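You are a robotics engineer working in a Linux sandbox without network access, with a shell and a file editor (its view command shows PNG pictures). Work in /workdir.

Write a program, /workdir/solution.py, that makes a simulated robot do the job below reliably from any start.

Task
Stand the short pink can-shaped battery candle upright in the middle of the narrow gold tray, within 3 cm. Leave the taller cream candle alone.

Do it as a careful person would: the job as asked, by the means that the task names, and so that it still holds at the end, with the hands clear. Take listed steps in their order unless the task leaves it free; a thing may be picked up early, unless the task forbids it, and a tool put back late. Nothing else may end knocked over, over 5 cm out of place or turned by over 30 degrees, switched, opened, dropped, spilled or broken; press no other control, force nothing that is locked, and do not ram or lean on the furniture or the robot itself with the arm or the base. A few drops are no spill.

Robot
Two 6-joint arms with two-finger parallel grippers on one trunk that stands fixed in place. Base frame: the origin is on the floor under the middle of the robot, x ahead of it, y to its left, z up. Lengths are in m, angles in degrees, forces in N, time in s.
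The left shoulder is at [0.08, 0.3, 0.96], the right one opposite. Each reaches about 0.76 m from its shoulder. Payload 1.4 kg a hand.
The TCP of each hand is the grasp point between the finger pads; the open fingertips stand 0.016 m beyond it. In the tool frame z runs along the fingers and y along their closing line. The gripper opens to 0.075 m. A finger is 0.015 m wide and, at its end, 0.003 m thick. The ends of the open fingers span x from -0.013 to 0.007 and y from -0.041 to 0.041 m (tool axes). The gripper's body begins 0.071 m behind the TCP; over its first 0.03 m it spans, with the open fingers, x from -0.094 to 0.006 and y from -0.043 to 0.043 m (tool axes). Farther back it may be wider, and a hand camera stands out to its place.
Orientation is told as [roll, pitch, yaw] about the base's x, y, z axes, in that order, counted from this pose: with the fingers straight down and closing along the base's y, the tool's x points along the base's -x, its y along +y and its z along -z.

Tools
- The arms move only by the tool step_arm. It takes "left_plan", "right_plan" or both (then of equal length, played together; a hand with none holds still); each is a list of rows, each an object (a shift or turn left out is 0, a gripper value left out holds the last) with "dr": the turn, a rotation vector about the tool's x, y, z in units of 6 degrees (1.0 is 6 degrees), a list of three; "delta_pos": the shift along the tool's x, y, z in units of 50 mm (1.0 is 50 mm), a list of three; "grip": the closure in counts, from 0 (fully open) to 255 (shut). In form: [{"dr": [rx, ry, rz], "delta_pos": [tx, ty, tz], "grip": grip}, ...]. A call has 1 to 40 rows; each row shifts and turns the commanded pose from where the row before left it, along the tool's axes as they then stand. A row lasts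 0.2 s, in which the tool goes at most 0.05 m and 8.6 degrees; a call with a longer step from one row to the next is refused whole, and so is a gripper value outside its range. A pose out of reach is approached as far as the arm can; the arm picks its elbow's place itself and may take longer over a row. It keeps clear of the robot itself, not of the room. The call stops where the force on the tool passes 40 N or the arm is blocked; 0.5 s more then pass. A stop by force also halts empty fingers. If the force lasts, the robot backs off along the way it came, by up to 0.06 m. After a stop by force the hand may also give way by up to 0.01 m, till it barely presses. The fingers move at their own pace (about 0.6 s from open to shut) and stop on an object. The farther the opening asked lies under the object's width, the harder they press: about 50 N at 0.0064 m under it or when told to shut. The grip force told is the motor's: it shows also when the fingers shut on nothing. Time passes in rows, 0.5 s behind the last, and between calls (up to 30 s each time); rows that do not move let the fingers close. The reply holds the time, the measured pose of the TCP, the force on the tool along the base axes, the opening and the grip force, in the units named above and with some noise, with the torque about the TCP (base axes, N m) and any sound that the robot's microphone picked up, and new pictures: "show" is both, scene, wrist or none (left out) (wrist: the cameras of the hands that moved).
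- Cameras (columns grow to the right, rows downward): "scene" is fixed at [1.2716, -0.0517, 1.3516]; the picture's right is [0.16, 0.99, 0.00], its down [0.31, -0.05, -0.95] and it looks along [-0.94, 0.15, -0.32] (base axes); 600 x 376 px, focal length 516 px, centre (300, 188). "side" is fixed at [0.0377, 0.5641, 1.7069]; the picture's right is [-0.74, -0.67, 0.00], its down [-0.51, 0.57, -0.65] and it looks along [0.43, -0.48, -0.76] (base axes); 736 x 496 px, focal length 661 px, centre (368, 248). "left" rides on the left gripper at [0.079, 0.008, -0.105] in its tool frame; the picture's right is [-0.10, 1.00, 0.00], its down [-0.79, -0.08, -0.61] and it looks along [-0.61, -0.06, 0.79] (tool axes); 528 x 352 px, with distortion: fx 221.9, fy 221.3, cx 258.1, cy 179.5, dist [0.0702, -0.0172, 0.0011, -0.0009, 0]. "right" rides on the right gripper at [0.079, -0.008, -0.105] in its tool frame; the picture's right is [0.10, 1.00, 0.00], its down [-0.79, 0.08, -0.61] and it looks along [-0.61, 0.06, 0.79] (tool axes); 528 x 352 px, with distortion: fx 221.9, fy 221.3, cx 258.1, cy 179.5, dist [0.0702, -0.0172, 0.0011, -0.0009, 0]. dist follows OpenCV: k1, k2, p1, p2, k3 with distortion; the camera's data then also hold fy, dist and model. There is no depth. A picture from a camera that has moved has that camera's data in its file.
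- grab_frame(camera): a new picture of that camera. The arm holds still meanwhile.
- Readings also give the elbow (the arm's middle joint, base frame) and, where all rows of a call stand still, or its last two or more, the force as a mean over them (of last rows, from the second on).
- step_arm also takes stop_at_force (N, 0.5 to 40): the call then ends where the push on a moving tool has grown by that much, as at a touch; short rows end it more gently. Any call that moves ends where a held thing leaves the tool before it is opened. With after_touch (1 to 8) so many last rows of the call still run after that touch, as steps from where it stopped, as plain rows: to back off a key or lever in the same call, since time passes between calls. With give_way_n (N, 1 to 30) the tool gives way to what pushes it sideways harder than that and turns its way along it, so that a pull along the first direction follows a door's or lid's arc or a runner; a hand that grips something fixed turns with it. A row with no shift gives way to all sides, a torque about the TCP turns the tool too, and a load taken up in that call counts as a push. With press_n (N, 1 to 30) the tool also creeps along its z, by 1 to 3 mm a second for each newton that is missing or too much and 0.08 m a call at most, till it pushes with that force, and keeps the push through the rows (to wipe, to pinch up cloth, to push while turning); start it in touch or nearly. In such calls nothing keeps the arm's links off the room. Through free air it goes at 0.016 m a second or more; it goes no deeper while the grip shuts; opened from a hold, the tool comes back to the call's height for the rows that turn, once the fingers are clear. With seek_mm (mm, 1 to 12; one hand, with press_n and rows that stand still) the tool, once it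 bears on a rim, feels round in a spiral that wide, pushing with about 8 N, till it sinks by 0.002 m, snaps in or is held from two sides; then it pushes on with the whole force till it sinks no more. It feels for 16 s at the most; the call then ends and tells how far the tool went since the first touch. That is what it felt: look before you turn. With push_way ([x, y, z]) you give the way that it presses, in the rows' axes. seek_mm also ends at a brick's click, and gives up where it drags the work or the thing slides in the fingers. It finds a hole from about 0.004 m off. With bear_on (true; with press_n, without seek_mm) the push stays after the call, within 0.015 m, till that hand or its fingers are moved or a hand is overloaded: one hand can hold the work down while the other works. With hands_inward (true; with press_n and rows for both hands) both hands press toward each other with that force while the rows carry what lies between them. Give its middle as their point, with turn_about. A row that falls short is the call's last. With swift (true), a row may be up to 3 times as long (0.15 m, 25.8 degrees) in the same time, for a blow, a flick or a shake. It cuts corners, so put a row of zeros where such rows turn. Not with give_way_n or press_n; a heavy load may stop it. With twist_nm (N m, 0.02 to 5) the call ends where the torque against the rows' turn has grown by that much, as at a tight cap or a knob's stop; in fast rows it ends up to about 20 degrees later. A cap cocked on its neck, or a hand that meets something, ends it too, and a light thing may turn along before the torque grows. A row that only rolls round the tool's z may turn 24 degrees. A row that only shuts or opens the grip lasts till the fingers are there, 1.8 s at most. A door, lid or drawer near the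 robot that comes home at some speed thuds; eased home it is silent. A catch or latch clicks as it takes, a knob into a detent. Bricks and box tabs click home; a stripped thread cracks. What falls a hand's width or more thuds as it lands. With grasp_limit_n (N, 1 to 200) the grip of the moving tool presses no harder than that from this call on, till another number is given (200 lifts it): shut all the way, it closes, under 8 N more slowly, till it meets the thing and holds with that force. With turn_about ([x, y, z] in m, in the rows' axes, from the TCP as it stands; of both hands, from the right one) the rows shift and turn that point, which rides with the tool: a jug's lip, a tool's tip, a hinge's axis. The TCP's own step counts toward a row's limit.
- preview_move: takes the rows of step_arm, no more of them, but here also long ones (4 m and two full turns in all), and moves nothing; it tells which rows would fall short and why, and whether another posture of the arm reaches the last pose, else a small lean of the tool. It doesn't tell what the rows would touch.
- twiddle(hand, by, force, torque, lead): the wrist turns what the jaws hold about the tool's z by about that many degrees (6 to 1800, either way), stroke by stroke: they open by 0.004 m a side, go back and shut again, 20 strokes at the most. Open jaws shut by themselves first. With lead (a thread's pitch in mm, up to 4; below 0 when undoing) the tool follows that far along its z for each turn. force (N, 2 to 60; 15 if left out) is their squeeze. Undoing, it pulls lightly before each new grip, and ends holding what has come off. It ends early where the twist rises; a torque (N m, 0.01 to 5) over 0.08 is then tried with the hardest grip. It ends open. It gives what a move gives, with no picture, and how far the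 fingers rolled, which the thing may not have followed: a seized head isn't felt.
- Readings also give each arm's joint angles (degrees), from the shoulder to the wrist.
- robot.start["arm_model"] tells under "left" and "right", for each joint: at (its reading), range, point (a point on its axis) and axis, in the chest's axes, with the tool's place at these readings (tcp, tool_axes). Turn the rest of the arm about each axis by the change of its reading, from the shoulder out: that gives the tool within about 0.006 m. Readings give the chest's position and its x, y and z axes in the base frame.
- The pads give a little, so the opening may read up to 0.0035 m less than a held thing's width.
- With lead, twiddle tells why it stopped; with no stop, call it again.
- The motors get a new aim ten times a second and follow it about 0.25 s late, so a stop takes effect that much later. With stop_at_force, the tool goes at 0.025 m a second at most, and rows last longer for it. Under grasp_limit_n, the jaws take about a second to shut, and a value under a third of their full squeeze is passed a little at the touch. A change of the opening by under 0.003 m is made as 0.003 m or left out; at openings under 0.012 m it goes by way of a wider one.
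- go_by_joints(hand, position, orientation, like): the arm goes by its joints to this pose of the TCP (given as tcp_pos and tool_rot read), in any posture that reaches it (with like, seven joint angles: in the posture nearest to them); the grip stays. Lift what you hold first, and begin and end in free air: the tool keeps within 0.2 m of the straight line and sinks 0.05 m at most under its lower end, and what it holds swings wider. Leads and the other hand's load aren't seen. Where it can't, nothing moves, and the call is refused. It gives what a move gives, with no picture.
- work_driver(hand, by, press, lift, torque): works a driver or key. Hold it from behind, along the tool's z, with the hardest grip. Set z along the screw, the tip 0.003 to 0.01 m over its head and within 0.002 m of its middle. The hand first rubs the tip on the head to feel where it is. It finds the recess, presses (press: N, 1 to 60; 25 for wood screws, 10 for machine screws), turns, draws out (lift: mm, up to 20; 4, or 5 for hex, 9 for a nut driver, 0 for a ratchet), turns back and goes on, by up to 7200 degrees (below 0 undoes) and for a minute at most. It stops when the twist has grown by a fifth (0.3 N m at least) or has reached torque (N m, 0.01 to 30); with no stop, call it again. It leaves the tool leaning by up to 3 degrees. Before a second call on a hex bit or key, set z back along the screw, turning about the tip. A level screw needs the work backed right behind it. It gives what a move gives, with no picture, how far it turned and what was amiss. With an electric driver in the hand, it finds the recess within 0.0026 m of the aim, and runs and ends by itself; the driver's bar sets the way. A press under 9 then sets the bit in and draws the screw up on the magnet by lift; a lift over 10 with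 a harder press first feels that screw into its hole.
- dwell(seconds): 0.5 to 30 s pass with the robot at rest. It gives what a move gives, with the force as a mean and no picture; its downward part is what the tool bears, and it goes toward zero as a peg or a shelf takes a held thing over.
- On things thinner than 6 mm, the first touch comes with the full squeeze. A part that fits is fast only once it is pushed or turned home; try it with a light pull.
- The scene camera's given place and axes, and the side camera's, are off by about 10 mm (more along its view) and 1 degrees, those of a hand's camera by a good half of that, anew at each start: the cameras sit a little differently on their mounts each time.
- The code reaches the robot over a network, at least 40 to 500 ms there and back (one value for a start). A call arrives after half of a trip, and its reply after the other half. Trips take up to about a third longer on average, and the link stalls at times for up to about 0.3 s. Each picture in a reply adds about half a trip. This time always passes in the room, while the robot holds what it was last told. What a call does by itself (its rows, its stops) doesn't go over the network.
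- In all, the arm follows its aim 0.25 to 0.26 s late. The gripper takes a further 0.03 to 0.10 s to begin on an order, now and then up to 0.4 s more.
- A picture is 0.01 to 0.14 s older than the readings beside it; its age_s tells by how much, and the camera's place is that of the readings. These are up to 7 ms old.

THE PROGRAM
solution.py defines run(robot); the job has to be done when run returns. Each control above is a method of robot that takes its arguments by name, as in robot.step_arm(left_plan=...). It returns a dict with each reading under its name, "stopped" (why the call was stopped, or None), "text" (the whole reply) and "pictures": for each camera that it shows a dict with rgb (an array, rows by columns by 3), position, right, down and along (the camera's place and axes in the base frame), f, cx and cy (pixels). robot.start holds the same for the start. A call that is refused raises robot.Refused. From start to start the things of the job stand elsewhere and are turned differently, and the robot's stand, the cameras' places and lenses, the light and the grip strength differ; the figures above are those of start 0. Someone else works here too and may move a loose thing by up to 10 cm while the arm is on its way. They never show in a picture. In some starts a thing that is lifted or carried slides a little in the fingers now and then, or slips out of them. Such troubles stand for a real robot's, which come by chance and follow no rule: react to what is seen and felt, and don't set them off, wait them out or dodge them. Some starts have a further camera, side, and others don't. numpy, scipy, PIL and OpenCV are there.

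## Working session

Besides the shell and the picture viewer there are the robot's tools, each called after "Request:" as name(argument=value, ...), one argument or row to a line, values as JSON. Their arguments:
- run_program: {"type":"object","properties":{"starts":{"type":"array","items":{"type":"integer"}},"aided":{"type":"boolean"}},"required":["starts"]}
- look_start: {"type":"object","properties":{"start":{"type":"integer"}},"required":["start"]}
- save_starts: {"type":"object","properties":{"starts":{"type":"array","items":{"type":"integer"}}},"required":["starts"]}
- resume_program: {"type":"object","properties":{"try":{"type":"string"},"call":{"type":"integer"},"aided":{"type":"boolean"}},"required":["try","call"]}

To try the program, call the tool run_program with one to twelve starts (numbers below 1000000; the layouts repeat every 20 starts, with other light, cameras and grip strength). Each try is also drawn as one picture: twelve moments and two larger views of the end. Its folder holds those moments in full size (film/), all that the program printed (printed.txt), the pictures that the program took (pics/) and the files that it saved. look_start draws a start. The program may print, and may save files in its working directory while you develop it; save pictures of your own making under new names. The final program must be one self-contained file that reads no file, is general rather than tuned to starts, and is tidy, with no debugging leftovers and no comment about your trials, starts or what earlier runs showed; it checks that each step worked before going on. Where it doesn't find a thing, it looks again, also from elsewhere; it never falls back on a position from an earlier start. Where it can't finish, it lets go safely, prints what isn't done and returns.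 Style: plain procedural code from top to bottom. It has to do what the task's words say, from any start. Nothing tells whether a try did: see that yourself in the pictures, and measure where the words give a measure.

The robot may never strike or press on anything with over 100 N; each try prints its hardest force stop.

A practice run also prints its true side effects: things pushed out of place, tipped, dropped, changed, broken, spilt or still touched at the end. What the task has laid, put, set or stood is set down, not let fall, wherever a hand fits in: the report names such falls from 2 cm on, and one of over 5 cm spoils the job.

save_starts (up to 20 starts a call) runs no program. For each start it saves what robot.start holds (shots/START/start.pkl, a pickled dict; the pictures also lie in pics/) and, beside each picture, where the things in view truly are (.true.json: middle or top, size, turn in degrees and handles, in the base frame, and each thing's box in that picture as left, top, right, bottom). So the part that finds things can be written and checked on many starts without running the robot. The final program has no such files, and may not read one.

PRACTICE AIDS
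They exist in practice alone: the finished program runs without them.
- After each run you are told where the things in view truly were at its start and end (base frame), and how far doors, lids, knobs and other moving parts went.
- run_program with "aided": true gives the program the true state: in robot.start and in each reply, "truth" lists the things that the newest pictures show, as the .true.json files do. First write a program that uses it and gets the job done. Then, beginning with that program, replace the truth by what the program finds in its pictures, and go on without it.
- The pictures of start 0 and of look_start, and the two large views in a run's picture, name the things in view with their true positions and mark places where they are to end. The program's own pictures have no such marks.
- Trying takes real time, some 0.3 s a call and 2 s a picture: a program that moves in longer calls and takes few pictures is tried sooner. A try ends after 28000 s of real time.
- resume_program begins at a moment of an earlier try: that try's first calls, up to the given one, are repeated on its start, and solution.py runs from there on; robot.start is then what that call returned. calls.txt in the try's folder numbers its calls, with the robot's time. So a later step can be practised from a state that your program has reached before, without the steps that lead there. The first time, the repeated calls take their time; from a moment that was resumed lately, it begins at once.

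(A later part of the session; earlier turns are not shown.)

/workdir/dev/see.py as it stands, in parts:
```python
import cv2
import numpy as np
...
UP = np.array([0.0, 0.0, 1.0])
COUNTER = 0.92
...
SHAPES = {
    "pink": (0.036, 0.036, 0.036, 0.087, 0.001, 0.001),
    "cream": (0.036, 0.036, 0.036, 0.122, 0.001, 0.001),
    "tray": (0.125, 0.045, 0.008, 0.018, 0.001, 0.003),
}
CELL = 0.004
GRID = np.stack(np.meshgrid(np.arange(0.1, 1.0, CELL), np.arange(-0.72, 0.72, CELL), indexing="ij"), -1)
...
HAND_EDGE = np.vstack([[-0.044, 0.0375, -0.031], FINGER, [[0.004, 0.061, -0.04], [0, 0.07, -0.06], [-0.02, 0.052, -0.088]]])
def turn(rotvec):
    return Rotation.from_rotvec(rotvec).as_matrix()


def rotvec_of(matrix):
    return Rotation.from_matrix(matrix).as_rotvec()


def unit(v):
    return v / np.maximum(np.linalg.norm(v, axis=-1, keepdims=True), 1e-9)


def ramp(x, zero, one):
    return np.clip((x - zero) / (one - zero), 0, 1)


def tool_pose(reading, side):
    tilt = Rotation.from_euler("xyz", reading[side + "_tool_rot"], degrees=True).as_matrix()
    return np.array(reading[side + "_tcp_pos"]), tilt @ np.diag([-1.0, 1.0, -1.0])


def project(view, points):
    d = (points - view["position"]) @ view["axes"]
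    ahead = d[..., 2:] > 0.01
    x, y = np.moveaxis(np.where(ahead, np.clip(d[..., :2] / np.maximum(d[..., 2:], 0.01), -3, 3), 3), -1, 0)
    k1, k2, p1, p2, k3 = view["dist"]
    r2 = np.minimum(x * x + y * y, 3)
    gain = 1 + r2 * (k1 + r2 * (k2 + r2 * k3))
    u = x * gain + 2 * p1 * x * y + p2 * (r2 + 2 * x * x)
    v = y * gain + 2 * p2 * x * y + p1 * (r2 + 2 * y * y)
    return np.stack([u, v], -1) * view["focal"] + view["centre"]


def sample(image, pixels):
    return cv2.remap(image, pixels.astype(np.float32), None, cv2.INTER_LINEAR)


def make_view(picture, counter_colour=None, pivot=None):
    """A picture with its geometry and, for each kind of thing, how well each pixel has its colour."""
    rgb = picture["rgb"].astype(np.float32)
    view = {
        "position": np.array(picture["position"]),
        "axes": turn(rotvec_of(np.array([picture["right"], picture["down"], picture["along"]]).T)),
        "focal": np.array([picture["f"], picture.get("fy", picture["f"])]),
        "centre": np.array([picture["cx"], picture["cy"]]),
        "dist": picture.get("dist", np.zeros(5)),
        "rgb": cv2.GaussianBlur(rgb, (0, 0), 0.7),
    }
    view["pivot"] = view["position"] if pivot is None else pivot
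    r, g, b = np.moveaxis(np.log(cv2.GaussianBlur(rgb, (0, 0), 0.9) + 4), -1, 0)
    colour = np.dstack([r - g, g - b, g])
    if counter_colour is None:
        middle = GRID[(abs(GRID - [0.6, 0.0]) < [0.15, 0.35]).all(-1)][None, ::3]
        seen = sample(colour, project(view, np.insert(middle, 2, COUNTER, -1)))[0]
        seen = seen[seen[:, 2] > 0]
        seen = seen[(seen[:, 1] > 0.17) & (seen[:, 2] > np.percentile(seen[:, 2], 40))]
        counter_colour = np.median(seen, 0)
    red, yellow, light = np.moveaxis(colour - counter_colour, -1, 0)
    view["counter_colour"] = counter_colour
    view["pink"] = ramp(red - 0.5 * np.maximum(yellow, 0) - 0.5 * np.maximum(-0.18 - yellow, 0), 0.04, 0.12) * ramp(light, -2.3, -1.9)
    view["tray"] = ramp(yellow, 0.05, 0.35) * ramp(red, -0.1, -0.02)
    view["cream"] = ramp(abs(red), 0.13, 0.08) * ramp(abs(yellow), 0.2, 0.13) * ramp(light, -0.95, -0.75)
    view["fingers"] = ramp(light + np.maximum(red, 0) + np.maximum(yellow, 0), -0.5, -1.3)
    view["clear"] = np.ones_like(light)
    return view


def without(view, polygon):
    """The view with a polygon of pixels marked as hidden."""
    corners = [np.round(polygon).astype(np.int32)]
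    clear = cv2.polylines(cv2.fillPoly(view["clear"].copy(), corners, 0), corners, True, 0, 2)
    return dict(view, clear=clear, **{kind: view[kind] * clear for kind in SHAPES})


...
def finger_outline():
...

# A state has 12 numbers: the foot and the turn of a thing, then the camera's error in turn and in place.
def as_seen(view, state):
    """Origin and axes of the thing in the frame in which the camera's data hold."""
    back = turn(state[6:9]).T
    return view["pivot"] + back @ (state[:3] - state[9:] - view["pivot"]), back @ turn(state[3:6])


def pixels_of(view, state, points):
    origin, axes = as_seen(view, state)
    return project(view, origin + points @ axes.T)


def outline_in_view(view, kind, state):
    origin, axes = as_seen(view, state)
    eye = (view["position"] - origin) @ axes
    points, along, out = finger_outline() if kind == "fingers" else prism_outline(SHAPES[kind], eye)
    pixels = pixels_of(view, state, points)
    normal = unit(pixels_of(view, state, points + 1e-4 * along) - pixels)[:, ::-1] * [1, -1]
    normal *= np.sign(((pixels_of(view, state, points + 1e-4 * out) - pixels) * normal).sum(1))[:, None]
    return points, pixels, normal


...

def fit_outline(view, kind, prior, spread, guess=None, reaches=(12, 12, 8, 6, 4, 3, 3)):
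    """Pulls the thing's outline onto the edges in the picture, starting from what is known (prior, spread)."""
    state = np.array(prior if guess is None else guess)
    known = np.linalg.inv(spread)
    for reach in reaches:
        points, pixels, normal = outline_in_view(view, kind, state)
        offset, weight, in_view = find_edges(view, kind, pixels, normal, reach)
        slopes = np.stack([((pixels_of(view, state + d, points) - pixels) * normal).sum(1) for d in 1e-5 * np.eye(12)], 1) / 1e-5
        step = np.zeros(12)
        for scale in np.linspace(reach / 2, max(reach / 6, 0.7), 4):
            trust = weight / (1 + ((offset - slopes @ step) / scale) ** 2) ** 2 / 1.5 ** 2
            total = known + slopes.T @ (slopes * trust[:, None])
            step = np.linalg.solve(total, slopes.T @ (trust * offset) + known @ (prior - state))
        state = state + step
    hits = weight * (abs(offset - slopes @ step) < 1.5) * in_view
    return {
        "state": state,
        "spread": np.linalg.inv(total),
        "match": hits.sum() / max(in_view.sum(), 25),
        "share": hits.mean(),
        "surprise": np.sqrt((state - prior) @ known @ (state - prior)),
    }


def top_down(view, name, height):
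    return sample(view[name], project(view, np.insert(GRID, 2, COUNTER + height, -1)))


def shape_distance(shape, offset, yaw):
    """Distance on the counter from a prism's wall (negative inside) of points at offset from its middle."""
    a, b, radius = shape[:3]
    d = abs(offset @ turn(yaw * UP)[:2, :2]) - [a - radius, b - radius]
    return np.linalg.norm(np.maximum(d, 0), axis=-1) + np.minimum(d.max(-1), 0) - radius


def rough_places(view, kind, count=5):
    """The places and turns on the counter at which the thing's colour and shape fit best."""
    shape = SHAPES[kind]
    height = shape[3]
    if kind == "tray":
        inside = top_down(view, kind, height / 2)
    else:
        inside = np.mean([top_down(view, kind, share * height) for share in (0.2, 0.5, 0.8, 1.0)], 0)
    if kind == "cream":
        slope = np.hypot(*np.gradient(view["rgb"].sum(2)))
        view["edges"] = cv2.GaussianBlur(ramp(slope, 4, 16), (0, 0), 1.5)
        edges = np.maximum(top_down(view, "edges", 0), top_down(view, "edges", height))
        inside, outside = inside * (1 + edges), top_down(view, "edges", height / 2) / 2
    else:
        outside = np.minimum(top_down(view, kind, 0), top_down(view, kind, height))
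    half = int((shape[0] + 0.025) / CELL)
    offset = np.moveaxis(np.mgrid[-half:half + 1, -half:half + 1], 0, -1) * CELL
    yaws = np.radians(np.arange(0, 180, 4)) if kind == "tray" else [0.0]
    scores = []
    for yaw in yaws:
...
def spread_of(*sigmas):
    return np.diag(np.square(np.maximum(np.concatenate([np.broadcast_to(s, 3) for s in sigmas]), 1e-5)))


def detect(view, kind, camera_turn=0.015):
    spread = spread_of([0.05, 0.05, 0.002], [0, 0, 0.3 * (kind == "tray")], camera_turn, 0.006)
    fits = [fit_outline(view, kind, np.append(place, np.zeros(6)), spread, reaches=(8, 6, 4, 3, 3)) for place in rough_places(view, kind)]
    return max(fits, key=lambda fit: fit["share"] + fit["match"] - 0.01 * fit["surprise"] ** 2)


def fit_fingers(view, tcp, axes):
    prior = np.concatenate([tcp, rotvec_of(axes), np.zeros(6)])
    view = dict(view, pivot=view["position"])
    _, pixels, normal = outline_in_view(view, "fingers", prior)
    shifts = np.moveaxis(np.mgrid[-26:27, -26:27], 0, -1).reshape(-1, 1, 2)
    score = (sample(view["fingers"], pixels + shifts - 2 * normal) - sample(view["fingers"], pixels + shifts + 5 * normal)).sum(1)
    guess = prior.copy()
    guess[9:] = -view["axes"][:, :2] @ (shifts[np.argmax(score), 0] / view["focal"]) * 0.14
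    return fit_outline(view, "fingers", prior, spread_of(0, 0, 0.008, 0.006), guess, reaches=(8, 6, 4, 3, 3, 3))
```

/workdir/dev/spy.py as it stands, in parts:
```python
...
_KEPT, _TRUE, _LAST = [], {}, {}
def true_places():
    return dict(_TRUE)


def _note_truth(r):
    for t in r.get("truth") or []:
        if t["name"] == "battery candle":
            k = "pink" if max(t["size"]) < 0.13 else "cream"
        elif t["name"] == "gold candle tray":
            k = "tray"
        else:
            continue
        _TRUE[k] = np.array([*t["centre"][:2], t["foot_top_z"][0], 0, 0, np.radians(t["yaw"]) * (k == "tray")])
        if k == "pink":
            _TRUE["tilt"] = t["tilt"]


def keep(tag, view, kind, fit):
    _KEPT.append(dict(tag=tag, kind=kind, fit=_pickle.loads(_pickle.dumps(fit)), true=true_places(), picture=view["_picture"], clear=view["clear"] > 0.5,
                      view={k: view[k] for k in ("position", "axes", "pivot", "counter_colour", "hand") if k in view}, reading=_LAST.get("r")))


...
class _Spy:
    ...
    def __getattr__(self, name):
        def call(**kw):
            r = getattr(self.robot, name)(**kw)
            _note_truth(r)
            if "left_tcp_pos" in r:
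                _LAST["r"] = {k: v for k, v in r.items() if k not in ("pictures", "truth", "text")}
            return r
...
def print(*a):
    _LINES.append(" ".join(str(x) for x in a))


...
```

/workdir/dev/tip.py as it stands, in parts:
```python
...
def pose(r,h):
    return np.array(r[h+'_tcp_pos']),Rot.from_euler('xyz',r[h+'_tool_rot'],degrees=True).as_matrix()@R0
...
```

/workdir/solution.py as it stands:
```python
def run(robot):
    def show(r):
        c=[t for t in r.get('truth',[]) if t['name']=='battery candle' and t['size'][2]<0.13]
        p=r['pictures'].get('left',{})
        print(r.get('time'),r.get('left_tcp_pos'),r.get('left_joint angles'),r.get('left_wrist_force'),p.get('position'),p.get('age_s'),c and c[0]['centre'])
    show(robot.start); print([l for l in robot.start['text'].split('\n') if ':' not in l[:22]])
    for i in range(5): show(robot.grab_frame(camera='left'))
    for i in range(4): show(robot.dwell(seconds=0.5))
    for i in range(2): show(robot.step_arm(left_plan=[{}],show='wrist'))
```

```bash
cd /workdir; python3 - <<'E'
s=open('dev/see.py').read()
a=s.index('# A state has 12');b=s.index('    points, along, out = finger_outline()')
s=s[:a]+'''# A state has 12 numbers: the foot and the turn of a thing, then the camera's error in turn and in place.
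def corrected(view, state):
    error = turn(state[6:9])
    return dict(view, position=view["pivot"] + state[9:] + error @ (view["position"] - view["pivot"]), axes=error @ view["axes"])


def pixels_of(view, state, points):
    return project(corrected(view, state), state[:3] + points @ turn(state[3:6]).T)


def outline_in_view(view, kind, state):
    eye = (corrected(view, state)["position"] - state[:3]) @ turn(state[3:6])
'''+s[b:]
s=s.replace('''        "share": hits.mean(),
''','''        "share": hits.mean(),
        "in_view": in_view.mean(),
''')
a=s.index('def detect(');b=s.index('def fit_fingers')
s=s[:a]+'''def merit(fit):
    return fit["share"] + fit["match"] - 0.01 * fit["surprise"] ** 2


def prior_at(kind, place, sigma, camera):
    """State and spread for a thing standing near place, keeping what is known of the camera's error."""
    spread = spread_of([sigma, sigma, 0.003 * (kind == "pink")], [0, 0, 5 * sigma * (kind == "tray")], 0, 0)
    spread[6:, 6:] = camera["spread"][6:, 6:]
    return np.append(place[:6], camera["state"][6:]), spread


def search(view, kind, camera):
    """Fits of the thing at the likeliest places of the whole counter, the best first."""
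    places = rough_places(corrected(view, camera["state"]), kind)
    return sorted((fit_outline(view, kind, *prior_at(kind, place, 0.05, camera)) for place in places), key=merit, reverse=True)


'''+s[b:]
s=s.replace("reaches=(12, 12, 8, 6, 4, 3, 3)","reaches=(12, 8, 6, 4, 3, 3)")
s=s.replace('''    view["clear"] = np.ones_like(light)
''','''    view["edges"] = cv2.GaussianBlur(ramp(np.hypot(*np.gradient(g)), 0.008, 0.03), (0, 0), 1.2)
    view["bare"] = ((abs(red) < 0.09) & (abs(yellow) < 0.13) & (light > -0.45) & (view["edges"] < 0.4)).astype(np.float32)
    view["clear"] = np.ones_like(light)
''')
s=s.replace('''        slope = np.hypot(*np.gradient(view["rgb"].sum(2)))
        view["edges"] = cv2.GaussianBlur(ramp(slope, 4, 16), (0, 0), 1.5)
''','')
open('dev/see.py','w').write(s)
E
cat > dev/act.py <<'E'


SIDES = {"left": 1, "right": -1}
CARRY_HEIGHT = 0.032
TRAY_FLOOR = 0.004
FLAME = 0.025
# Poses of a raised hand: degrees turned inward, distance from the arm's base, height over it, degrees of lean.
LOOKOUTS = [(25, 0.26, 0.22, 40), (0, 0.3, 0.18, 30), (50, 0.3, 0.22, 42)]
PARKED = (-35, 0.26, 0.22, 40)
# Outermost points of one half of the hand, its camera and its wrist, in the tool frame.
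HALF_HAND = np.array([
    [0, 41, 16], [4, 50, -20], [4, 68, -50], [-35, 68, -45], [-75, 68, -45], [-94, 43, -85], [6, 43, -85], [30, 8, -120],
    [60, 10, -120], [90, 20, -100], [104, 20, -118], [-20, 22, -140], [-20, 22, -190], [-20, 35, -240],
]) / 1000
HAND = np.vstack([HALF_HAND, HALF_HAND * [1, -1, 1]])
# Stages of the way in: how far the TCP is before the candle's axis and over the grasp, and the errors allowed there.
STAGES = [
    (0.13, 0.15, [0.05, 0.05, 0.05]),
    (0.10, 0.05, [0.02, 0.02, 0.02]),
    (0.06, 0.003, [0.01, 0.004, 0.008]),
    (0.036, 0, [0.005, 0.0015, 0.005]),
    (0.024, 0, [0.005, 0.001, 0.004]),
    (0, 0, [0.005, 0.003, 0.005]),
]


def base_of(side):
    return np.array([0.06, 0.3 * SIDES[side], 0.96])


def heading_to(side, place):
    x, y = place[:2] - base_of(side)[:2]
    return np.arctan2(y, x)


def leaning(heading, lean):
    """Tool axes with the fingers leaning from straight down toward heading, and closing level."""
    return turn(heading * UP) @ turn([0, -lean, 0]) @ np.diag([-1.0, 1.0, -1.0])


def before(place, heading, back, above):
    return place[:3] + [-back * np.cos(heading), -back * np.sin(heading), above]


def slack(side, tcp, axes):
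    """How much farther the arm could stretch in this pose."""
    wrist = tcp + axes @ [-0.044, 0, -0.167] - base_of(side)
    out = unit(wrist * [1, 1, 0])
    across = np.cross(UP, out)
    link = unit(axes[:, 2] - across * (across @ axes[:, 2]))
    return 0.516 - np.linalg.norm(wrist - 0.074 * link - 0.02 * out)


def gap_to(things, kind, points):
    """Distance of points from the tray or the cream candle."""
    if kind not in things:
        return np.ones(points.shape[:-1])
    beside = shape_distance(SHAPES[kind], points[..., :2] - things[kind][:2], things[kind][5])
    return np.maximum(beside, points[..., 2] - COUNTER - SHAPES[kind][3] - FLAME * (kind == "cream"))


def step(robot, arm, rows):
    reading = robot.step_arm(**{arm["side"] + "_plan": rows + [{}]})
    arm["tcp"], arm["axes"] = tool_pose(reading, arm["side"])
    arm["opening"] = reading[arm["side"] + "_grip_width"]
    r = reading; odd = [l for l in r["text"].split("\n") if "reach" in l or "sound" in l]  #DBG
    if r["stopped"] or odd: print("   !!", r["time"], r["stopped"], odd)  #DBG
    arm["dbg"] = "q3 %.0f F %s" % (r[arm["side"] + "_joint angles"][3], np.round(r[arm["side"] + "_wrist_force"]).astype(int))  #DBG
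    return not reading["stopped"]


def true_pose(arm):
    return arm["tcp"] + arm["state"][9:], turn(arm["state"][6:9]) @ arm["axes"]


def move(robot, arm, tcp, axes=None, stride=0.03):
    """Takes the hand straight to a true pose, short of a stretched arm. False if it was stopped."""
    tcp = tcp - arm["state"][9:]
    axes = arm["axes"] if axes is None else turn(arm["state"][6:9]).T @ axes
    tcp = before(tcp, heading_to(arm["side"], tcp), max(0.008 - slack(arm["side"], tcp, axes), 0), 0)
    shift, spin = tcp - arm["tcp"], rotvec_of(arm["axes"].T @ axes)
    if np.linalg.norm(spin) < 0.014:
        spin = np.zeros(3)
    count = int(np.clip(np.ceil(max(np.linalg.norm(shift) / stride, np.linalg.norm(spin) / 0.1)), 1, 38))
    shifts = [shift @ arm["axes"] @ turn(spin * i / count) / count for i in range(count)]
    drift = np.sqrt(np.linalg.norm(shift) + 0.3 * np.linalg.norm(spin) + 0.005)
    if np.trace(arm["spread"][6:9, 6:9]) < 0.01:
        arm["spread"] = arm["spread"] + spread_of([0.001, 0.001, 0], 0, 0.05 * drift, 0.012 * drift)
    return step(robot, arm, [{"delta_pos": (s / 0.05).tolist(), "dr": (np.degrees(spin) / count / 6).tolist()} for s in shifts])


def go_raised(robot, arm, inward, out, above, lean):
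    heading = np.radians(-inward * SIDES[arm["side"]])
    tcp, axes = before(base_of(arm["side"]), heading, -out, above), leaning(heading, np.radians(lean))
    return move(robot, arm, tcp + arm["state"][9:], turn(arm["state"][6:9]) @ axes, 0.04)


def raise_arm(robot, side):
    tcp, axes = tool_pose(robot.start, side)
    arm = {"side": side, "tcp": tcp, "axes": axes, "counter_colour": None, "mounts": []}
    arm.update(state=np.zeros(12), spread=spread_of(0, 0, 0.06, 0.008))
    step(robot, arm, [{"grip": 0}])
    if tcp[2] < 1.0:
        move(robot, arm, np.array([tcp[0] - 0.02, tcp[1], 1.0]))
    move(robot, arm, np.array([min(tcp[0], 0.3), tcp[1], 1.14]), leaning(heading_to(side, tcp), np.radians(32)))
    go_raised(robot, arm, *PARKED)
    return arm


def hand_view(robot, arm, mask=True):
    """A new view from the hand's camera, its mount corrected by where the open fingers show."""
    picture = robot.grab_frame(camera=arm["side"])["pictures"][arm["side"]]
    view = make_view(picture, arm["counter_colour"], arm["tcp"])
    arm["counter_colour"] = view["counter_colour"]
    if arm["opening"] > 0.074 and len(arm["mounts"]) < 5:
        fit = fit_fingers(view, arm["tcp"], arm["axes"])
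        if fit["share"] > 0.75:
            arm["mounts"].append(fit["state"][6:].reshape(2, 3) @ arm["axes"])
    if arm["mounts"]:
        spin, shift = np.median(arm["mounts"], 0) @ arm["axes"].T
        view.update(position=view["position"] + shift, axes=turn(spin) @ view["axes"])
    edge = arm["tcp"] + np.vstack([HAND_EDGE, HAND_EDGE[::-1] * [1, -1, 1]]) @ arm["axes"].T
    view["hand"] = project(view, edge)  #DBG
    return without(view, project(view, edge)) if mask else view


def fixed_views(robot):
    camera = {"state": np.zeros(12), "spread": spread_of(0, 0, 0.015, 0.007)}
    names = [name for name in ("scene", "side") if name in robot.start["pictures"]]
    return [(make_view(robot.grab_frame(camera=name)["pictures"][name]), dict(camera)) for name in names]


def locate(views, kind):
    """The place of a thing on which the views agree best, or None. Each camera that sees it there learns its error."""
    found = [(fit, i) for i, (view, camera) in enumerate(views) for fit in search(view, kind, camera) if merit(fit) > 0.6]
    groups = []
    for seed, _ in found:
        near = [(fit, i) for fit, i in found if np.linalg.norm(fit["state"][:2] - seed["state"][:2]) < 0.06]
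        groups.append({i: fit for fit, i in reversed(near)})
    support = [sum((merit(fit) / 2) ** 3 for fit in group.values()) for group in groups]
    for i, (view, camera) in enumerate(views): keep("locate", view, kind, groups[np.argmax(support)].get(i) if groups else None, camera)  #DBG
    if max(support, default=0) < 0.25:
        print("  no", kind, max(support, default=0))  #DBG
        return None
    group = groups[np.argmax(support)]
    weights = [np.linalg.inv(fit["spread"][:2, :2]) * merit(fit) ** 4 for fit in group.values()]
    place = max(group.values(), key=merit)["state"][:6].copy()
    place[:2] = np.linalg.solve(sum(weights), sum(w @ fit["state"][:2] for w, fit in zip(weights, group.values())))
    place[2] = COUNTER
    print("  ", kind, (place[:2] - true_places().get(kind, place)[:2]) * 1000, "support %.2f" % max(support), {i: round(float(merit(f)), 1) for i, f in group.items()})  #DBG
    for i, fit in group.items():
        view, camera = views[i]
        if merit(fit) > 1.3:
            fit = fit_outline(view, kind, *prior_at(kind, place, 0.012, camera), fit["state"], reaches=(3, 3))
            camera.update(state=fit["state"], spread=fit["spread"] + spread_of(0, 0, 0.01, 0.003))
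    return place


def survey(robot, arms):
    """Where the two candles and the tray stand, looking again from elsewhere while one is missing."""
    things = {}
    for lookout in LOOKOUTS:
        views = []
        for arm in arms.values():
            go_raised(robot, arm, *lookout)
            views.append((hand_view(robot, arm), arm))
            go_raised(robot, arm, *PARKED)
        views += fixed_views(robot)
        for kind in ("pink", "tray", "cream"):
            place = locate(views, kind)
            if place is not None:
                things[kind] = place
        if len(things) == len(SHAPES):
            break
    return things, views


def bare_spot(things, views):
    """A patch of bare counter on the candle's way that both arms reach well, or None."""
    room = np.zeros(GRID.shape[:2])
    for view, camera in views:
        bare = top_down(corrected(view, camera["state"]), "bare", 0) > 0.5
        room = np.maximum(room, cv2.distanceTransform(bare.astype(np.uint8), cv2.DIST_L2, 5) * CELL)
    points = np.insert(GRID, 2, COUNTER, -1)
    free = (room > 0.06) & (gap_to(things, "tray", points) > 0.075) & (gap_to(things, "cream", points) > 0.09)
    free &= GRID[..., 0] > min(things["pink"][0], things["tray"][0]) - 0.12
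    reach = np.max([np.linalg.norm(GRID - base_of(side)[:2], axis=-1) for side in SIDES], 0)
    way = sum(np.linalg.norm(GRID - things[kind][:2], axis=-1) for kind in ("pink", "tray"))
    cost = np.maximum(reach, 0.55) + 0.15 * way - 0.5 * np.minimum(room, 0.08)
    return points[free][np.argmin(cost[free])] if free.any() else None


def plan_carry(side, start, goal, things):
    """How this arm best carries the candle from start to goal: leaning little, and clear of the other things."""
    best = {"cost": np.inf}
    for swing_in, swing_out, pull in product(np.radians([0, -20, 20, -40, 40]), np.radians([0, -25, 25]), (0.025, 0.08, 0.13)):
        cost = 2 * (swing_in ** 2 + swing_out ** 2) + 10 * (pull - 0.025)
        if cost >= best["cost"]:
            continue
        first, last = heading_to(side, start) + swing_in, heading_to(side, goal) + swing_out
        for degrees in range(40, 65):
            lean, height = np.radians(degrees), np.interp(degrees, [55, 64], [0.061, 0.069])
            spare = min(slack(side, start[:3] + height * UP, leaning(first, lean)),
                        slack(side, goal[:3] + (height + CARRY_HEIGHT) * UP, leaning(last, lean)))
            if spare > 0.022:
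                break
        route = [(start, first, 0.13, 0.15), (start, first, 0.1, 0.05), (start, first, 0.06, 0), (start, first, 0, 0),
                 (start, first, pull, CARRY_HEIGHT), (goal, last, 0.05, CARRY_HEIGHT), (goal, last, 0, 0), (goal, last, 0.1, 0.07)]
        corners = np.array([[*before(*stop), stop[1]] for stop in route])
        feet = np.linspace(corners[:-1], corners[1:], 10, axis=1).reshape(-1, 4)
        hand = np.array([foot[:3] + height * UP + HAND @ leaning(foot[3], lean).T for foot in feet])
        cream = min(gap_to(things, "cream", hand).min(), gap_to(things, "cream", feet[30:60, :3]).min() - 0.036)
        nearest = min(np.linalg.norm(place[:2] - base_of(side)[:2]) for place in (start, goal))
        faults = [(degrees - 48) / 10, (0.022 - spare) / 0.005, (0.035 - cream) / 0.012,
                  (0.025 - gap_to(things, "tray", hand).min()) / 0.01, (0.36 - nearest) / 0.04]
        cost += np.square(np.maximum(faults, 0)).sum()
        if cost < best["cost"] and spare > 0 and cream > 0:
            best = {"cost": cost, "side": side, "goal": goal, "lean": lean, "height": height, "swings": (swing_in, swing_out), "pull": pull}
            best["cream"] = cream  #DBG
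    return best


def plan_next(things, views):
    """The next carry: straight into the tray, or to a spot on the counter where the other arm takes over."""
    def cheapest(start, goal):
        return min((plan_carry(side, start, goal, things) for side in SIDES), key=lambda plan: plan["cost"])

    plan = dict(cheapest(things["pink"], things["tray"]), into_tray=True)
    spot = bare_spot(things, views) if plan["cost"] > 1 else None
    if spot is not None and np.linalg.norm(spot - things["pink"][:3]) > 0.03:
        first = cheapest(things["pink"], spot)
        if first["cost"] + cheapest(spot, things["tray"])["cost"] + 1 < plan["cost"]:
            return dict(first, into_tray=False)
    return plan if np.isfinite(plan["cost"]) else None


def follow(arm, view, kind):
    """Updates the followed thing's place and the hand's error from a view. False if the thing isn't seen there."""
    fit = fit_outline(view, kind, arm["state"], arm["spread"])
    if fit["match"] < 0.8:
        guesses = np.random.default_rng(0).multivariate_normal(arm["state"], arm["spread"], 8)
        fit = max([fit] + [fit_outline(view, kind, arm["state"], arm["spread"], guess, (24, 16, 12, 8, 5, 3, 3)) for guess in guesses], key=merit)
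    keep("follow", view, kind, fit, arm)  #DBG
    arm["fit"] = "m%.2f v%.2f u%.1f" % (fit["match"], fit["in_view"], fit["surprise"])  #DBG
    if fit["match"] < 0.5 or fit["surprise"] > 6:
        print("   lost", kind, arm["fit"])  #DBG
        return False
    arm.update(state=fit["state"], spread=fit["spread"])
    return True


def reach_around(robot, arm, plan, place):
    """Steers the open fingers round the candle by the hand's camera. False if it isn't there or they don't get round."""
    side = arm["side"]
    arm["state"], arm["spread"] = prior_at("pink", place, 0.015, arm)
    heading = heading_to(side, place) + plan["swings"][0]
    frame = turn(heading * UP)
    stage = 0
    for _ in range(24):
        back, above, allowed = STAGES[stage]
        lean = min(plan["lean"] - arm["state"][6:9] @ frame[:, 1], max(plan["lean"] + 0.02, np.radians(55)))
        if not move(robot, arm, before(arm["state"], heading, back, plan["height"] + above), leaning(heading, lean), 0.03 if stage < 2 else 0.008):
            return False
        if not follow(arm, hand_view(robot, arm, mask=stage < 3), "pink") or np.linalg.norm(arm["state"][:2] - place[:2]) > 0.04:
            return False
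        error = (before(arm["state"], heading, back, plan["height"] + above) - true_pose(arm)[0]) @ frame
        print(" in", stage, error * 1000, "E", np.degrees(arm["state"][6:9] @ frame), arm["fit"], "est-true", (arm["state"][:3] - true_places().get("pink", place)[:3]) @ frame * 1000, arm["dbg"])  #DBG
        if (abs(error) < allowed).all() and (stage < 2 or arm["mounts"]):
            stage += 1
        elif back == 0 and (error[0] > 0.008 or abs(error[1]) > allowed[1]):
            stage = 2
        if stage == len(STAGES):
            return True
    return False


def holding(arm):
    return 0.064 < arm["opening"] < 0.0738


def grasp(robot, arm):
    tcp, axes = true_pose(arm)
    arm["held"] = (arm["state"][:3] - tcp) @ axes, axes.T
    step(robot, arm, [{"grip": 255}, {}])
    return holding(arm)


def held_foot(arm):
    tcp, axes = true_pose(arm)
    return tcp + axes @ arm["held"][0]


def grip_height(arm):
    return -arm["held"][0] @ arm["held"][1][:, 2]


def check_hold(robot, arm):
    """Measures how the candle sits in the fingers. Gives the view past it, or None if it is gone."""
    if not holding(arm):
        return None
    view = hand_view(robot, arm, mask=False)
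    axes = arm["axes"] @ arm["held"][1]
    fits = []
    for slide in (0, 0.01, -0.01, 0.02, 0.03, 0.04):
        prior = np.concatenate([arm["tcp"] + arm["axes"] @ arm["held"][0] - slide * axes[:, 2], rotvec_of(axes), np.zeros(6)])
        fits.append(fit_outline(view, "pink", prior, spread_of(0.006, 0.06, 0, 0)))
        if fits[-1]["match"] > 0.75:
            break
    fit = max(fits, key=merit)
    keep("held", view, "pink", fit, arm)  #DBG
    arm["hfit"] = "h%.2f" % fit["match"]  #DBG
    if fit["match"] > 0.4:
        arm["held"] = (fit["state"][:3] - arm["tcp"]) @ arm["axes"], arm["axes"].T @ turn(fit["state"][3:6])
    outline = cv2.convexHull(outline_in_view(view, "pink", fit["state"])[1].astype(np.float32))[:, 0]
    return without(without(view, view["hand"]), outline)


def move_foot(robot, arm, foot, heading=None, stride=0.012):
    """Takes the held candle's foot to a place; with a heading, the candle is also set upright and the hand turned that way."""
    axes = true_pose(arm)[1]
    if heading is not None:
        axes = turn(np.cross(axes @ arm["held"][1][:, 2], UP)) @ axes
        axes = turn((heading - np.arctan2(-axes[0, 1], axes[1, 1])) * UP) @ axes
    return move(robot, arm, foot - axes @ arm["held"][0], axes, stride)


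def watch_tray(robot, arm, view):
    """Follows the tray past the held candle, and searches for it anew if it isn't where it was. True if it is seen."""
    pixels = outline_in_view(view, "tray", arm["state"])[1]
    if sample(view["clear"], pixels[None]).sum() < 30:
        arm["fit"] = "unseen"  #DBG
        return False
    if follow(arm, view, "tray"):
        return True
    place = locate(fixed_views(robot) + [(view, dict(arm))], "tray")
    if place is None:
        return False
    arm["state"], arm["spread"] = prior_at("tray", place, 0.015, arm)
    return follow(arm, view, "tray")


def report(tag, arm, heading):  #DBG
    T = true_places(); frame = turn(arm["state"][3:6])  #DBG
    true = (T["pink"][:3] - T["tray"][:3]) @ frame * 1000 if "tray" in T else ""  #DBG
    print(tag, "grip %.1f" % (grip_height(arm) * 1000), arm["hfit"], "foot", (held_foot(arm) - arm["state"][:3]) @ frame * 1000, "true", true, T.get("tilt"), arm["fit"], arm["dbg"])  #DBG


def carry(robot, arm, plan, things):
    """Carries the candle low over the counter in short hops, checking the hold and the tray after each.

    It ends over the goal, or earlier over the counter if the candle has slid too far. False if it is lost."""
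    side, start = arm["side"], held_foot(arm)
    start[2] = COUNTER
    arm["state"], arm["spread"] = prior_at("tray", things["tray"], 0.015, arm)
    heading = heading_to(side, start) + plan["swings"][0]
    lifted = before(start, heading, plan["pull"], CARRY_HEIGHT)
    move_foot(robot, arm, before(start, heading, 0.01, CARRY_HEIGHT + 0.01))
    leg = 0
    for _ in range(50):
        view = check_hold(robot, arm)
        if view is None:
            return False
        seen = watch_tray(robot, arm, view)
        report(" go%d" % leg, arm, heading)  #DBG
        things["tray"] = arm["state"][:6].copy()
        foot = held_foot(arm)
        rim_gap = shape_distance(SHAPES["tray"], foot[:2] - things["tray"][:2], things["tray"][5]) - 0.036
        if grip_height(arm) > 0.08 and rim_gap > 0.015:
            return True
        goal = (things["tray"] if plan["into_tray"] else plan["goal"])[:3]
        last = heading_to(side, goal) + plan["swings"][1]
        route = [lifted, before(goal, last, 0.05 * plan["into_tray"], CARRY_HEIGHT), goal + CARRY_HEIGHT * UP]
        while np.linalg.norm((route[leg] - foot)[:2]) < (0.018 if leg < 2 else 0.006):
            leg += 1
            if leg == len(route):
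                return True
        way = (route[leg] - foot) * [1, 1, 0]
        hop = np.clip(min(rim_gap, gap_to(things, "cream", foot) - 0.036) + 0.01, 0.022, 0.05)
        if foot[2] < COUNTER + CARRY_HEIGHT - 0.009 and rim_gap < hop + 0.015:
            hop = 0
        share = min(hop / np.linalg.norm(way), 1)
        heading += share * (last - heading) * (leg > 0)
        move_foot(robot, arm, np.append((foot + share * way)[:2], route[leg][2]), heading)
    return True


def set_down(robot, arm, into_tray):
    """Lowers the candle till it stands; in the tray, midway between the long rims. False if it doesn't get down."""
    spot = held_foot(arm)
    for shift in (0, 0.005, -0.005):
        stalls = 0
        for _ in range(16):
            foot, height = held_foot(arm), arm["tcp"][2]
            if into_tray:
                spot = arm["state"][:3] + turn(arm["state"][3:6]) @ [0, shift, 0]
            spot[2] = COUNTER + TRAY_FLOOR * into_tray
            above = foot[2] - spot[2]
            across = abs((foot - spot) @ turn(arm["state"][3:6])[:, 1])
            drop = 0 if into_tray and 0.015 < above < 0.026 and across > 0.003 else np.clip(above / 2, 0.005, 0.008)
            move_foot(robot, arm, np.append(spot[:2], foot[2] - drop), stride=0.004)
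            view = check_hold(robot, arm)
            if view is None:
                return False
            if into_tray:
                follow(arm, view, "tray")
            report(" dn", arm, 0)  #DBG
            stalls = stalls + 1 if height - arm["tcp"][2] < 0.35 * drop and drop else 0
            if stalls and held_foot(arm)[2] - spot[2] < 0.002 + 0.003 * min(stalls, 2) and (into_tray or stalls > 1):
                return True
            if stalls > 3:
                break
        if not into_tray:
            return stalls > 3
        move_foot(robot, arm, spot + (CARRY_HEIGHT + 0.015) * UP)
    return False


def withdraw(robot, arm):
    """Opens the fingers and draws them off the candle, back and up."""
    step(robot, arm, [{"grip": 0}, {}])
    tcp, axes = true_pose(arm)
    heading = np.arctan2(-axes[0, 1], axes[1, 1])
    move(robot, arm, before(tcp, heading, 0.035, 0.02), stride=0.006)
    move(robot, arm, before(tcp, heading, 0.11, COUNTER + 0.17 - tcp[2]), stride=0.02)


def stands_in_middle(robot, arm):
    """Whether the hand's camera shows the candle upright on the tray's floor, at its middle."""
    view = hand_view(robot, arm)
    if not follow(arm, dict(view, clear=view["clear"] * (view["pink"] < 0.5)), "tray"):
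        return False
    tray = arm["state"][:3]
    prior, spread = prior_at("pink", np.append(tray + TRAY_FLOOR * UP, np.zeros(3)), 0.02, arm)
    fit = fit_outline(view, "pink", prior, spread + spread_of([0, 0, 0.005], [0.1, 0.1, 0], 0, 0), reaches=(24, 16, 12, 8, 5, 3, 3))
    off, tilt = fit["state"][:3] - prior[:3], np.degrees(np.linalg.norm(fit["state"][3:5]))
    keep("verify", view, "pink", fit, arm); print(" verify", off @ turn(arm["state"][3:6]) * 1000, "tilt %.1f m%.2f" % (tilt, fit["match"]), arm["fit"])  #DBG
    return fit["match"] > 0.4 and np.linalg.norm(off[:2]) < 0.02 and tilt < 7


def run(robot):
    arms = {side: raise_arm(robot, side) for side in SIDES}
    for _ in range(8):
        things, views = survey(robot, arms)
        if "pink" not in things or "tray" not in things:
            print("Not done: the upright pink candle or the gold tray can't be found.")
            return
        plan = plan_next(things, views)
        if plan is None:
            print("Not done: no arm can safely take the pink candle to the tray.")
            return
        print("PLAN", plan["side"], "tray" if plan["into_tray"] else plan["goal"] * 1000, "lean %.0f cost %.1f pull %.2f cream %.3f" % (np.degrees(plan["lean"]), plan["cost"], plan["pull"], plan["cream"]), np.degrees(plan["swings"]))  #DBG
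        arm = arms[plan["side"]]
        go_raised(robot, arm, *LOOKOUTS[0])
        placed = False
        if reach_around(robot, arm, plan, things["pink"]) and grasp(robot, arm) and carry(robot, arm, plan, things):
            over_tray = np.linalg.norm(held_foot(arm)[:2] - things["tray"][:2]) < 0.03
            placed = set_down(robot, arm, over_tray) and over_tray
        withdraw(robot, arm)
        placed = placed and stands_in_middle(robot, arm)
        go_raised(robot, arm, *LOOKOUTS[0])
        go_raised(robot, arm, *PARKED)
        if placed:
            print("Done: the pink candle stands in the middle of the gold tray.")
            return
    print("Not done: the pink candle doesn't stand in the middle of the gold tray.")
E
sed -i 's/^import cv2$/from itertools import product\n\nimport cv2/' dev/see.py
python3 - <<'E'
s=open('/workdir/dev/spy.py').read()
s=s.replace("def keep(tag, view, kind, fit):\n    _KEPT.append(dict(","def keep(tag, view, kind, fit, cam):\n    _KEPT.append(dict(cam=_pickle.loads(_pickle.dumps(cam)), ")
s=s.replace('''        _TRUE[k] = np.array([*t["centre"][:2], t["foot_top_z"][0],''','''        _TRUE[k] = np.array([*t["centre"][:2], t["centre"][2] - t["size"][2] / 2,''')
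s=s.replace('''_LINES.append(" ".join(str(x) for x in a))''','''_LINES.append(" ".join(("#%d " % (len(_KEPT) - 1) + " ".join(str(x) for x in a)).split()))''')
open('/workdir/dev/spy.py','w').write(s)
E
echo 'cd /workdir; cat dev/see.py dev/act.py dev/spy.py > solution.py; python3 -c "import solution"' > dev/build.sh; sh dev/build.sh
```

```text
(no output)
```

Request:
run_program(
  starts=[14,1,2,4,15,16],
  aided=true,
)

```text
start 14: the program ran to its end; ended at 114 s after 70 calls; force stops 0; side effects: none; picture: runs/006_start14/film.png
truly, at the start (base frame, m): battery candle middle [0.529, -0.063, 0.976], turned -52.0 degrees; candle tray top [0.639, 0.205, 0.924], turned -143.0 degrees; gold candle tray middle [0.639, 0.205, 0.929], turned -143.0 degrees; pink candle button middle [0.517, -0.072, 1.01], slid to -0.0 (shut 0.0, open 0.002); battery candle middle [0.68, -0.128, 0.993], turned -90.0 degrees; cream candle button middle [0.665, -0.128, 1.045], slid to -0.0 (shut 0.0, open 0.002)
truly, at the end (base frame, m): battery candle middle [0.643, 0.204, 0.98], turned -22.0 degrees; candle tray top [0.639, 0.205, 0.924], turned -143.0 degrees
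truly, parts that move: pink candle button slides from 0 (shut) to 2 (open) mm: -0 at the start, -0 to -0 on the way, -0 at the end; cream candle button slides from 0 (shut) to 2 (open) mm: -0 at the start, -0 to -0 on the way, -0 at the end; spray bottle trigger turns from 0 (shut) to 20 (open) degrees: -0 at the start, -0 to -0 on the way, -0 at the end; purple gift box lid turns from 0 (shut) to 115 (open) degrees: 0.1 at the start, 0.1 to 0.1 on the way, 0.1 at the end
#51 Done: the pink candle stands in the middle of the gold tray.

start 1: the program ran to its end; ended at 104 s after 68 calls; force stops 0; side effects: none; picture: runs/006_start1/film.png
truly, at the start (base frame, m): battery candle middle [0.593, -0.087, 0.976], turned -118.0 degrees; candle tray top [0.525, 0.096, 0.924], turned 166.0 degrees; gold candle tray middle [0.525, 0.096, 0.929], turned 166.0 degrees; battery candle middle [0.63, -0.232, 0.993], turned -90.0 degrees; cream candle button middle [0.615, -0.232, 1.045], slid to -0.0 (shut 0.0, open 0.002); pink candle button middle [0.58, -0.08, 1.01], slid to -0.0 (shut 0.0, open 0.002)
truly, at the end (base frame, m): battery candle middle [0.537, 0.101, 0.98], turned -99.0 degrees; candle tray top [0.527, 0.099, 0.924], turned 166.0 degrees; cream candle button middle [0.615, -0.232, 1.045], slid to -0.0 (shut 0.0, open 0.002)
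truly, parts that move: cream candle button slides from 0 (shut) to 2 (open) mm: -0 at the start, -0 to -0 on the way, -0 at the end; pink candle button slides from 0 (shut) to 2 (open) mm: -0 at the start, -0 to -0 on the way, -0 at the end; purple gift box lid turns from 0 (shut) to 115 (open) degrees: 0.1 at the start, 0.1 to 0.1 on the way, 0.1 at the end
#49 Done: the pink candle stands in the middle of the gold tray.

start 2: the program ran to its end; ended at 250 s after 182 calls; force stops 0; side effects: none; picture: runs/006_start2/film.png
truly, at the start (base frame, m): battery candle middle [0.59, -0.124, 0.976], turned 134.0 degrees; candle tray top [0.581, 0.115, 0.924], turned -69.0 degrees; gold candle tray middle [0.581, 0.115, 0.929], turned -69.0 degrees; battery candle middle [0.63, -0.369, 0.993], turned -90.0 degrees; pink candle button middle [0.601, -0.114, 1.01], slid to -0.0 (shut 0.0, open 0.002)
truly, at the end (base frame, m): battery candle middle [0.586, 0.117, 0.98], turned 167.0 degrees; candle tray top [0.581, 0.115, 0.924], turned -69.0 degrees; cream candle button middle [0.615, -0.369, 1.045], slid to -0.0 (shut 0.0, open 0.002); battery candle middle [0.63, -0.369, 0.993], turned -90.0 degrees
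truly, parts that move: pink candle button slides from 0 (shut) to 2 (open) mm: -0 at the start, -0 to -0 on the way, -0 at the end; cream candle button slides from 0 (shut) to 2 (open) mm: -0 at the start, -0 to -0 on the way, -0 at the end; purple gift box lid turns from 0 (shut) to 115 (open) degrees: 0.1 at the start, 0.1 to 0.1 on the way, 0.1 at the end; spray bottle trigger turns from 0 (shut) to 20 (open) degrees: -0 at the start, -0 to -0 on the way, -0 at the end
#122 Done: the pink candle stands in the middle of the gold tray.

start 4: the program ran to its end; ended at 92 s after 84 calls; force stops 0; side effects: none; picture: runs/006_start4/film.png
truly, at the start (base frame, m): battery candle middle [0.603, -0.078, 0.976], turned 114.0 degrees; candle tray top [0.676, 0.103, 0.924], turned 35.0 degrees; pink candle button middle [0.617, -0.072, 1.01], slid to -0.0 (shut 0.0, open 0.002); gold candle tray middle [0.676, 0.103, 0.929], turned 35.0 degrees; battery candle middle [0.73, -0.349, 0.993], turned -90.0 degrees; cream candle button middle [0.715, -0.349, 1.045], slid to -0.0 (shut 0.0, open 0.002)
truly, at the end (base frame, m): battery candle middle [0.686, 0.1, 0.98], turned 131.0 degrees; candle tray top [0.678, 0.102, 0.924], turned 35.0 degrees
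truly, parts that move: pink candle button slides from 0 (shut) to 2 (open) mm: -0 at the start, -0 to -0 on the way, -0 at the end; cream candle button slides from 0 (shut) to 2 (open) mm: -0 at the start, -0 to -0 on the way, -0 at the end; purple gift box lid turns from 0 (shut) to 115 (open) degrees: 0.1 at the start, 0.1 to 0.1 on the way, 0.1 at the end
#59 Done: the pink candle stands in the middle of the gold tray.

start 15: the program ran to its end; ended at 292 s after 172 calls; force stops 0; side effects: none; picture: runs/006_start15/film.png
truly, at the start (base frame, m): battery candle middle [0.358, -0.242, 0.976], turned 84.0 degrees; candle tray top [0.471, 0.204, 0.924], turned 123.0 degrees; cream candle button middle [0.433, -0.3, 1.045], slid to -0.0 (shut 0.0, open 0.002); pink candle button middle [0.373, -0.244, 1.01], slid to -0.0 (shut 0.0, open 0.002); battery candle middle [0.448, -0.3, 0.993], turned -90.0 degrees; gold candle tray middle [0.471, 0.204, 0.929], turned 123.0 degrees; sponge middle [0.67, -0.45, 0.936]
truly, at the end (base frame, m): battery candle middle [0.474, 0.205, 0.98], turned 106.0 degrees; candle tray top [0.471, 0.204, 0.924], turned 123.0 degrees; cream candle button middle [0.433, -0.3, 1.045], slid to -0.0 (shut 0.0, open 0.002); battery candle middle [0.448, -0.3, 0.993], turned -90.0 degrees; pink candle button middle [0.488, 0.209, 1.014], slid to -0.0 (shut 0.0, open 0.002); gold candle tray middle [0.471, 0.204, 0.929], turned 123.0 degrees
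truly, parts that move: cream candle button slides from 0 (shut) to 2 (open) mm: -0 at the start, -0 to -0 on the way, -0 at the end; pink candle button slides from 0 (shut) to 2 (open) mm: -0 at the start, -0 to -0 on the way, -0 at the end; purple gift box lid turns from 0 (shut) to 115 (open) degrees: 0.1 at the start, 0.1 to 0.1 on the way, 0.1 at the end
#116 Done: the pink candle stands in the middle of the gold tray.

start 16: the program ran to its end; ended at 230 s after 163 calls; force stops 0; side effects: led pink button was changed; picture: runs/006_start16/film.png
truly, at the start (base frame, m): battery candle middle [0.606, -0.219, 0.976], turned 64.0 degrees; candle tray top [0.585, 0.166, 0.924], turned -86.0 degrees; gold candle tray middle [0.585, 0.166, 0.929], turned -86.0 degrees; pink candle button middle [0.619, -0.226, 1.01], slid to -0.0 (shut 0.0, open 0.002); battery candle middle [0.68, -0.331, 0.993], turned -90.0 degrees; cream candle button middle [0.665, -0.331, 1.045], slid to -0.0 (shut 0.0, open 0.002); sponge middle [0.82, -0.4, 0.936]
truly, at the end (base frame, m): battery candle middle [0.591, 0.165, 0.98], turned 156.0 degrees; candle tray top [0.585, 0.166, 0.924], turned -87.0 degrees; cream candle button middle [0.665, -0.331, 1.045], slid to -0.0 (shut 0.0, open 0.002)
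truly, parts that move: pink candle button slides from 0 (shut) to 2 (open) mm: -0 at the start, -0 to -0 on the way, -0 at the end; cream candle button slides from 0 (shut) to 2 (open) mm: -0 at the start, -0 to -0 on the way, -0 at the end; purple gift box lid turns from 0 (shut) to 115 (open) degrees: 0.1 at the start, 0.1 to 0.1 on the way, 0.1 at the end; spray bottle trigger turns from 0 (shut) to 20 (open) degrees: -0 at the start, -0 to -0 on the way, -0 at the end
#114 Done: the pink candle stands in the middle of the gold tray.
```

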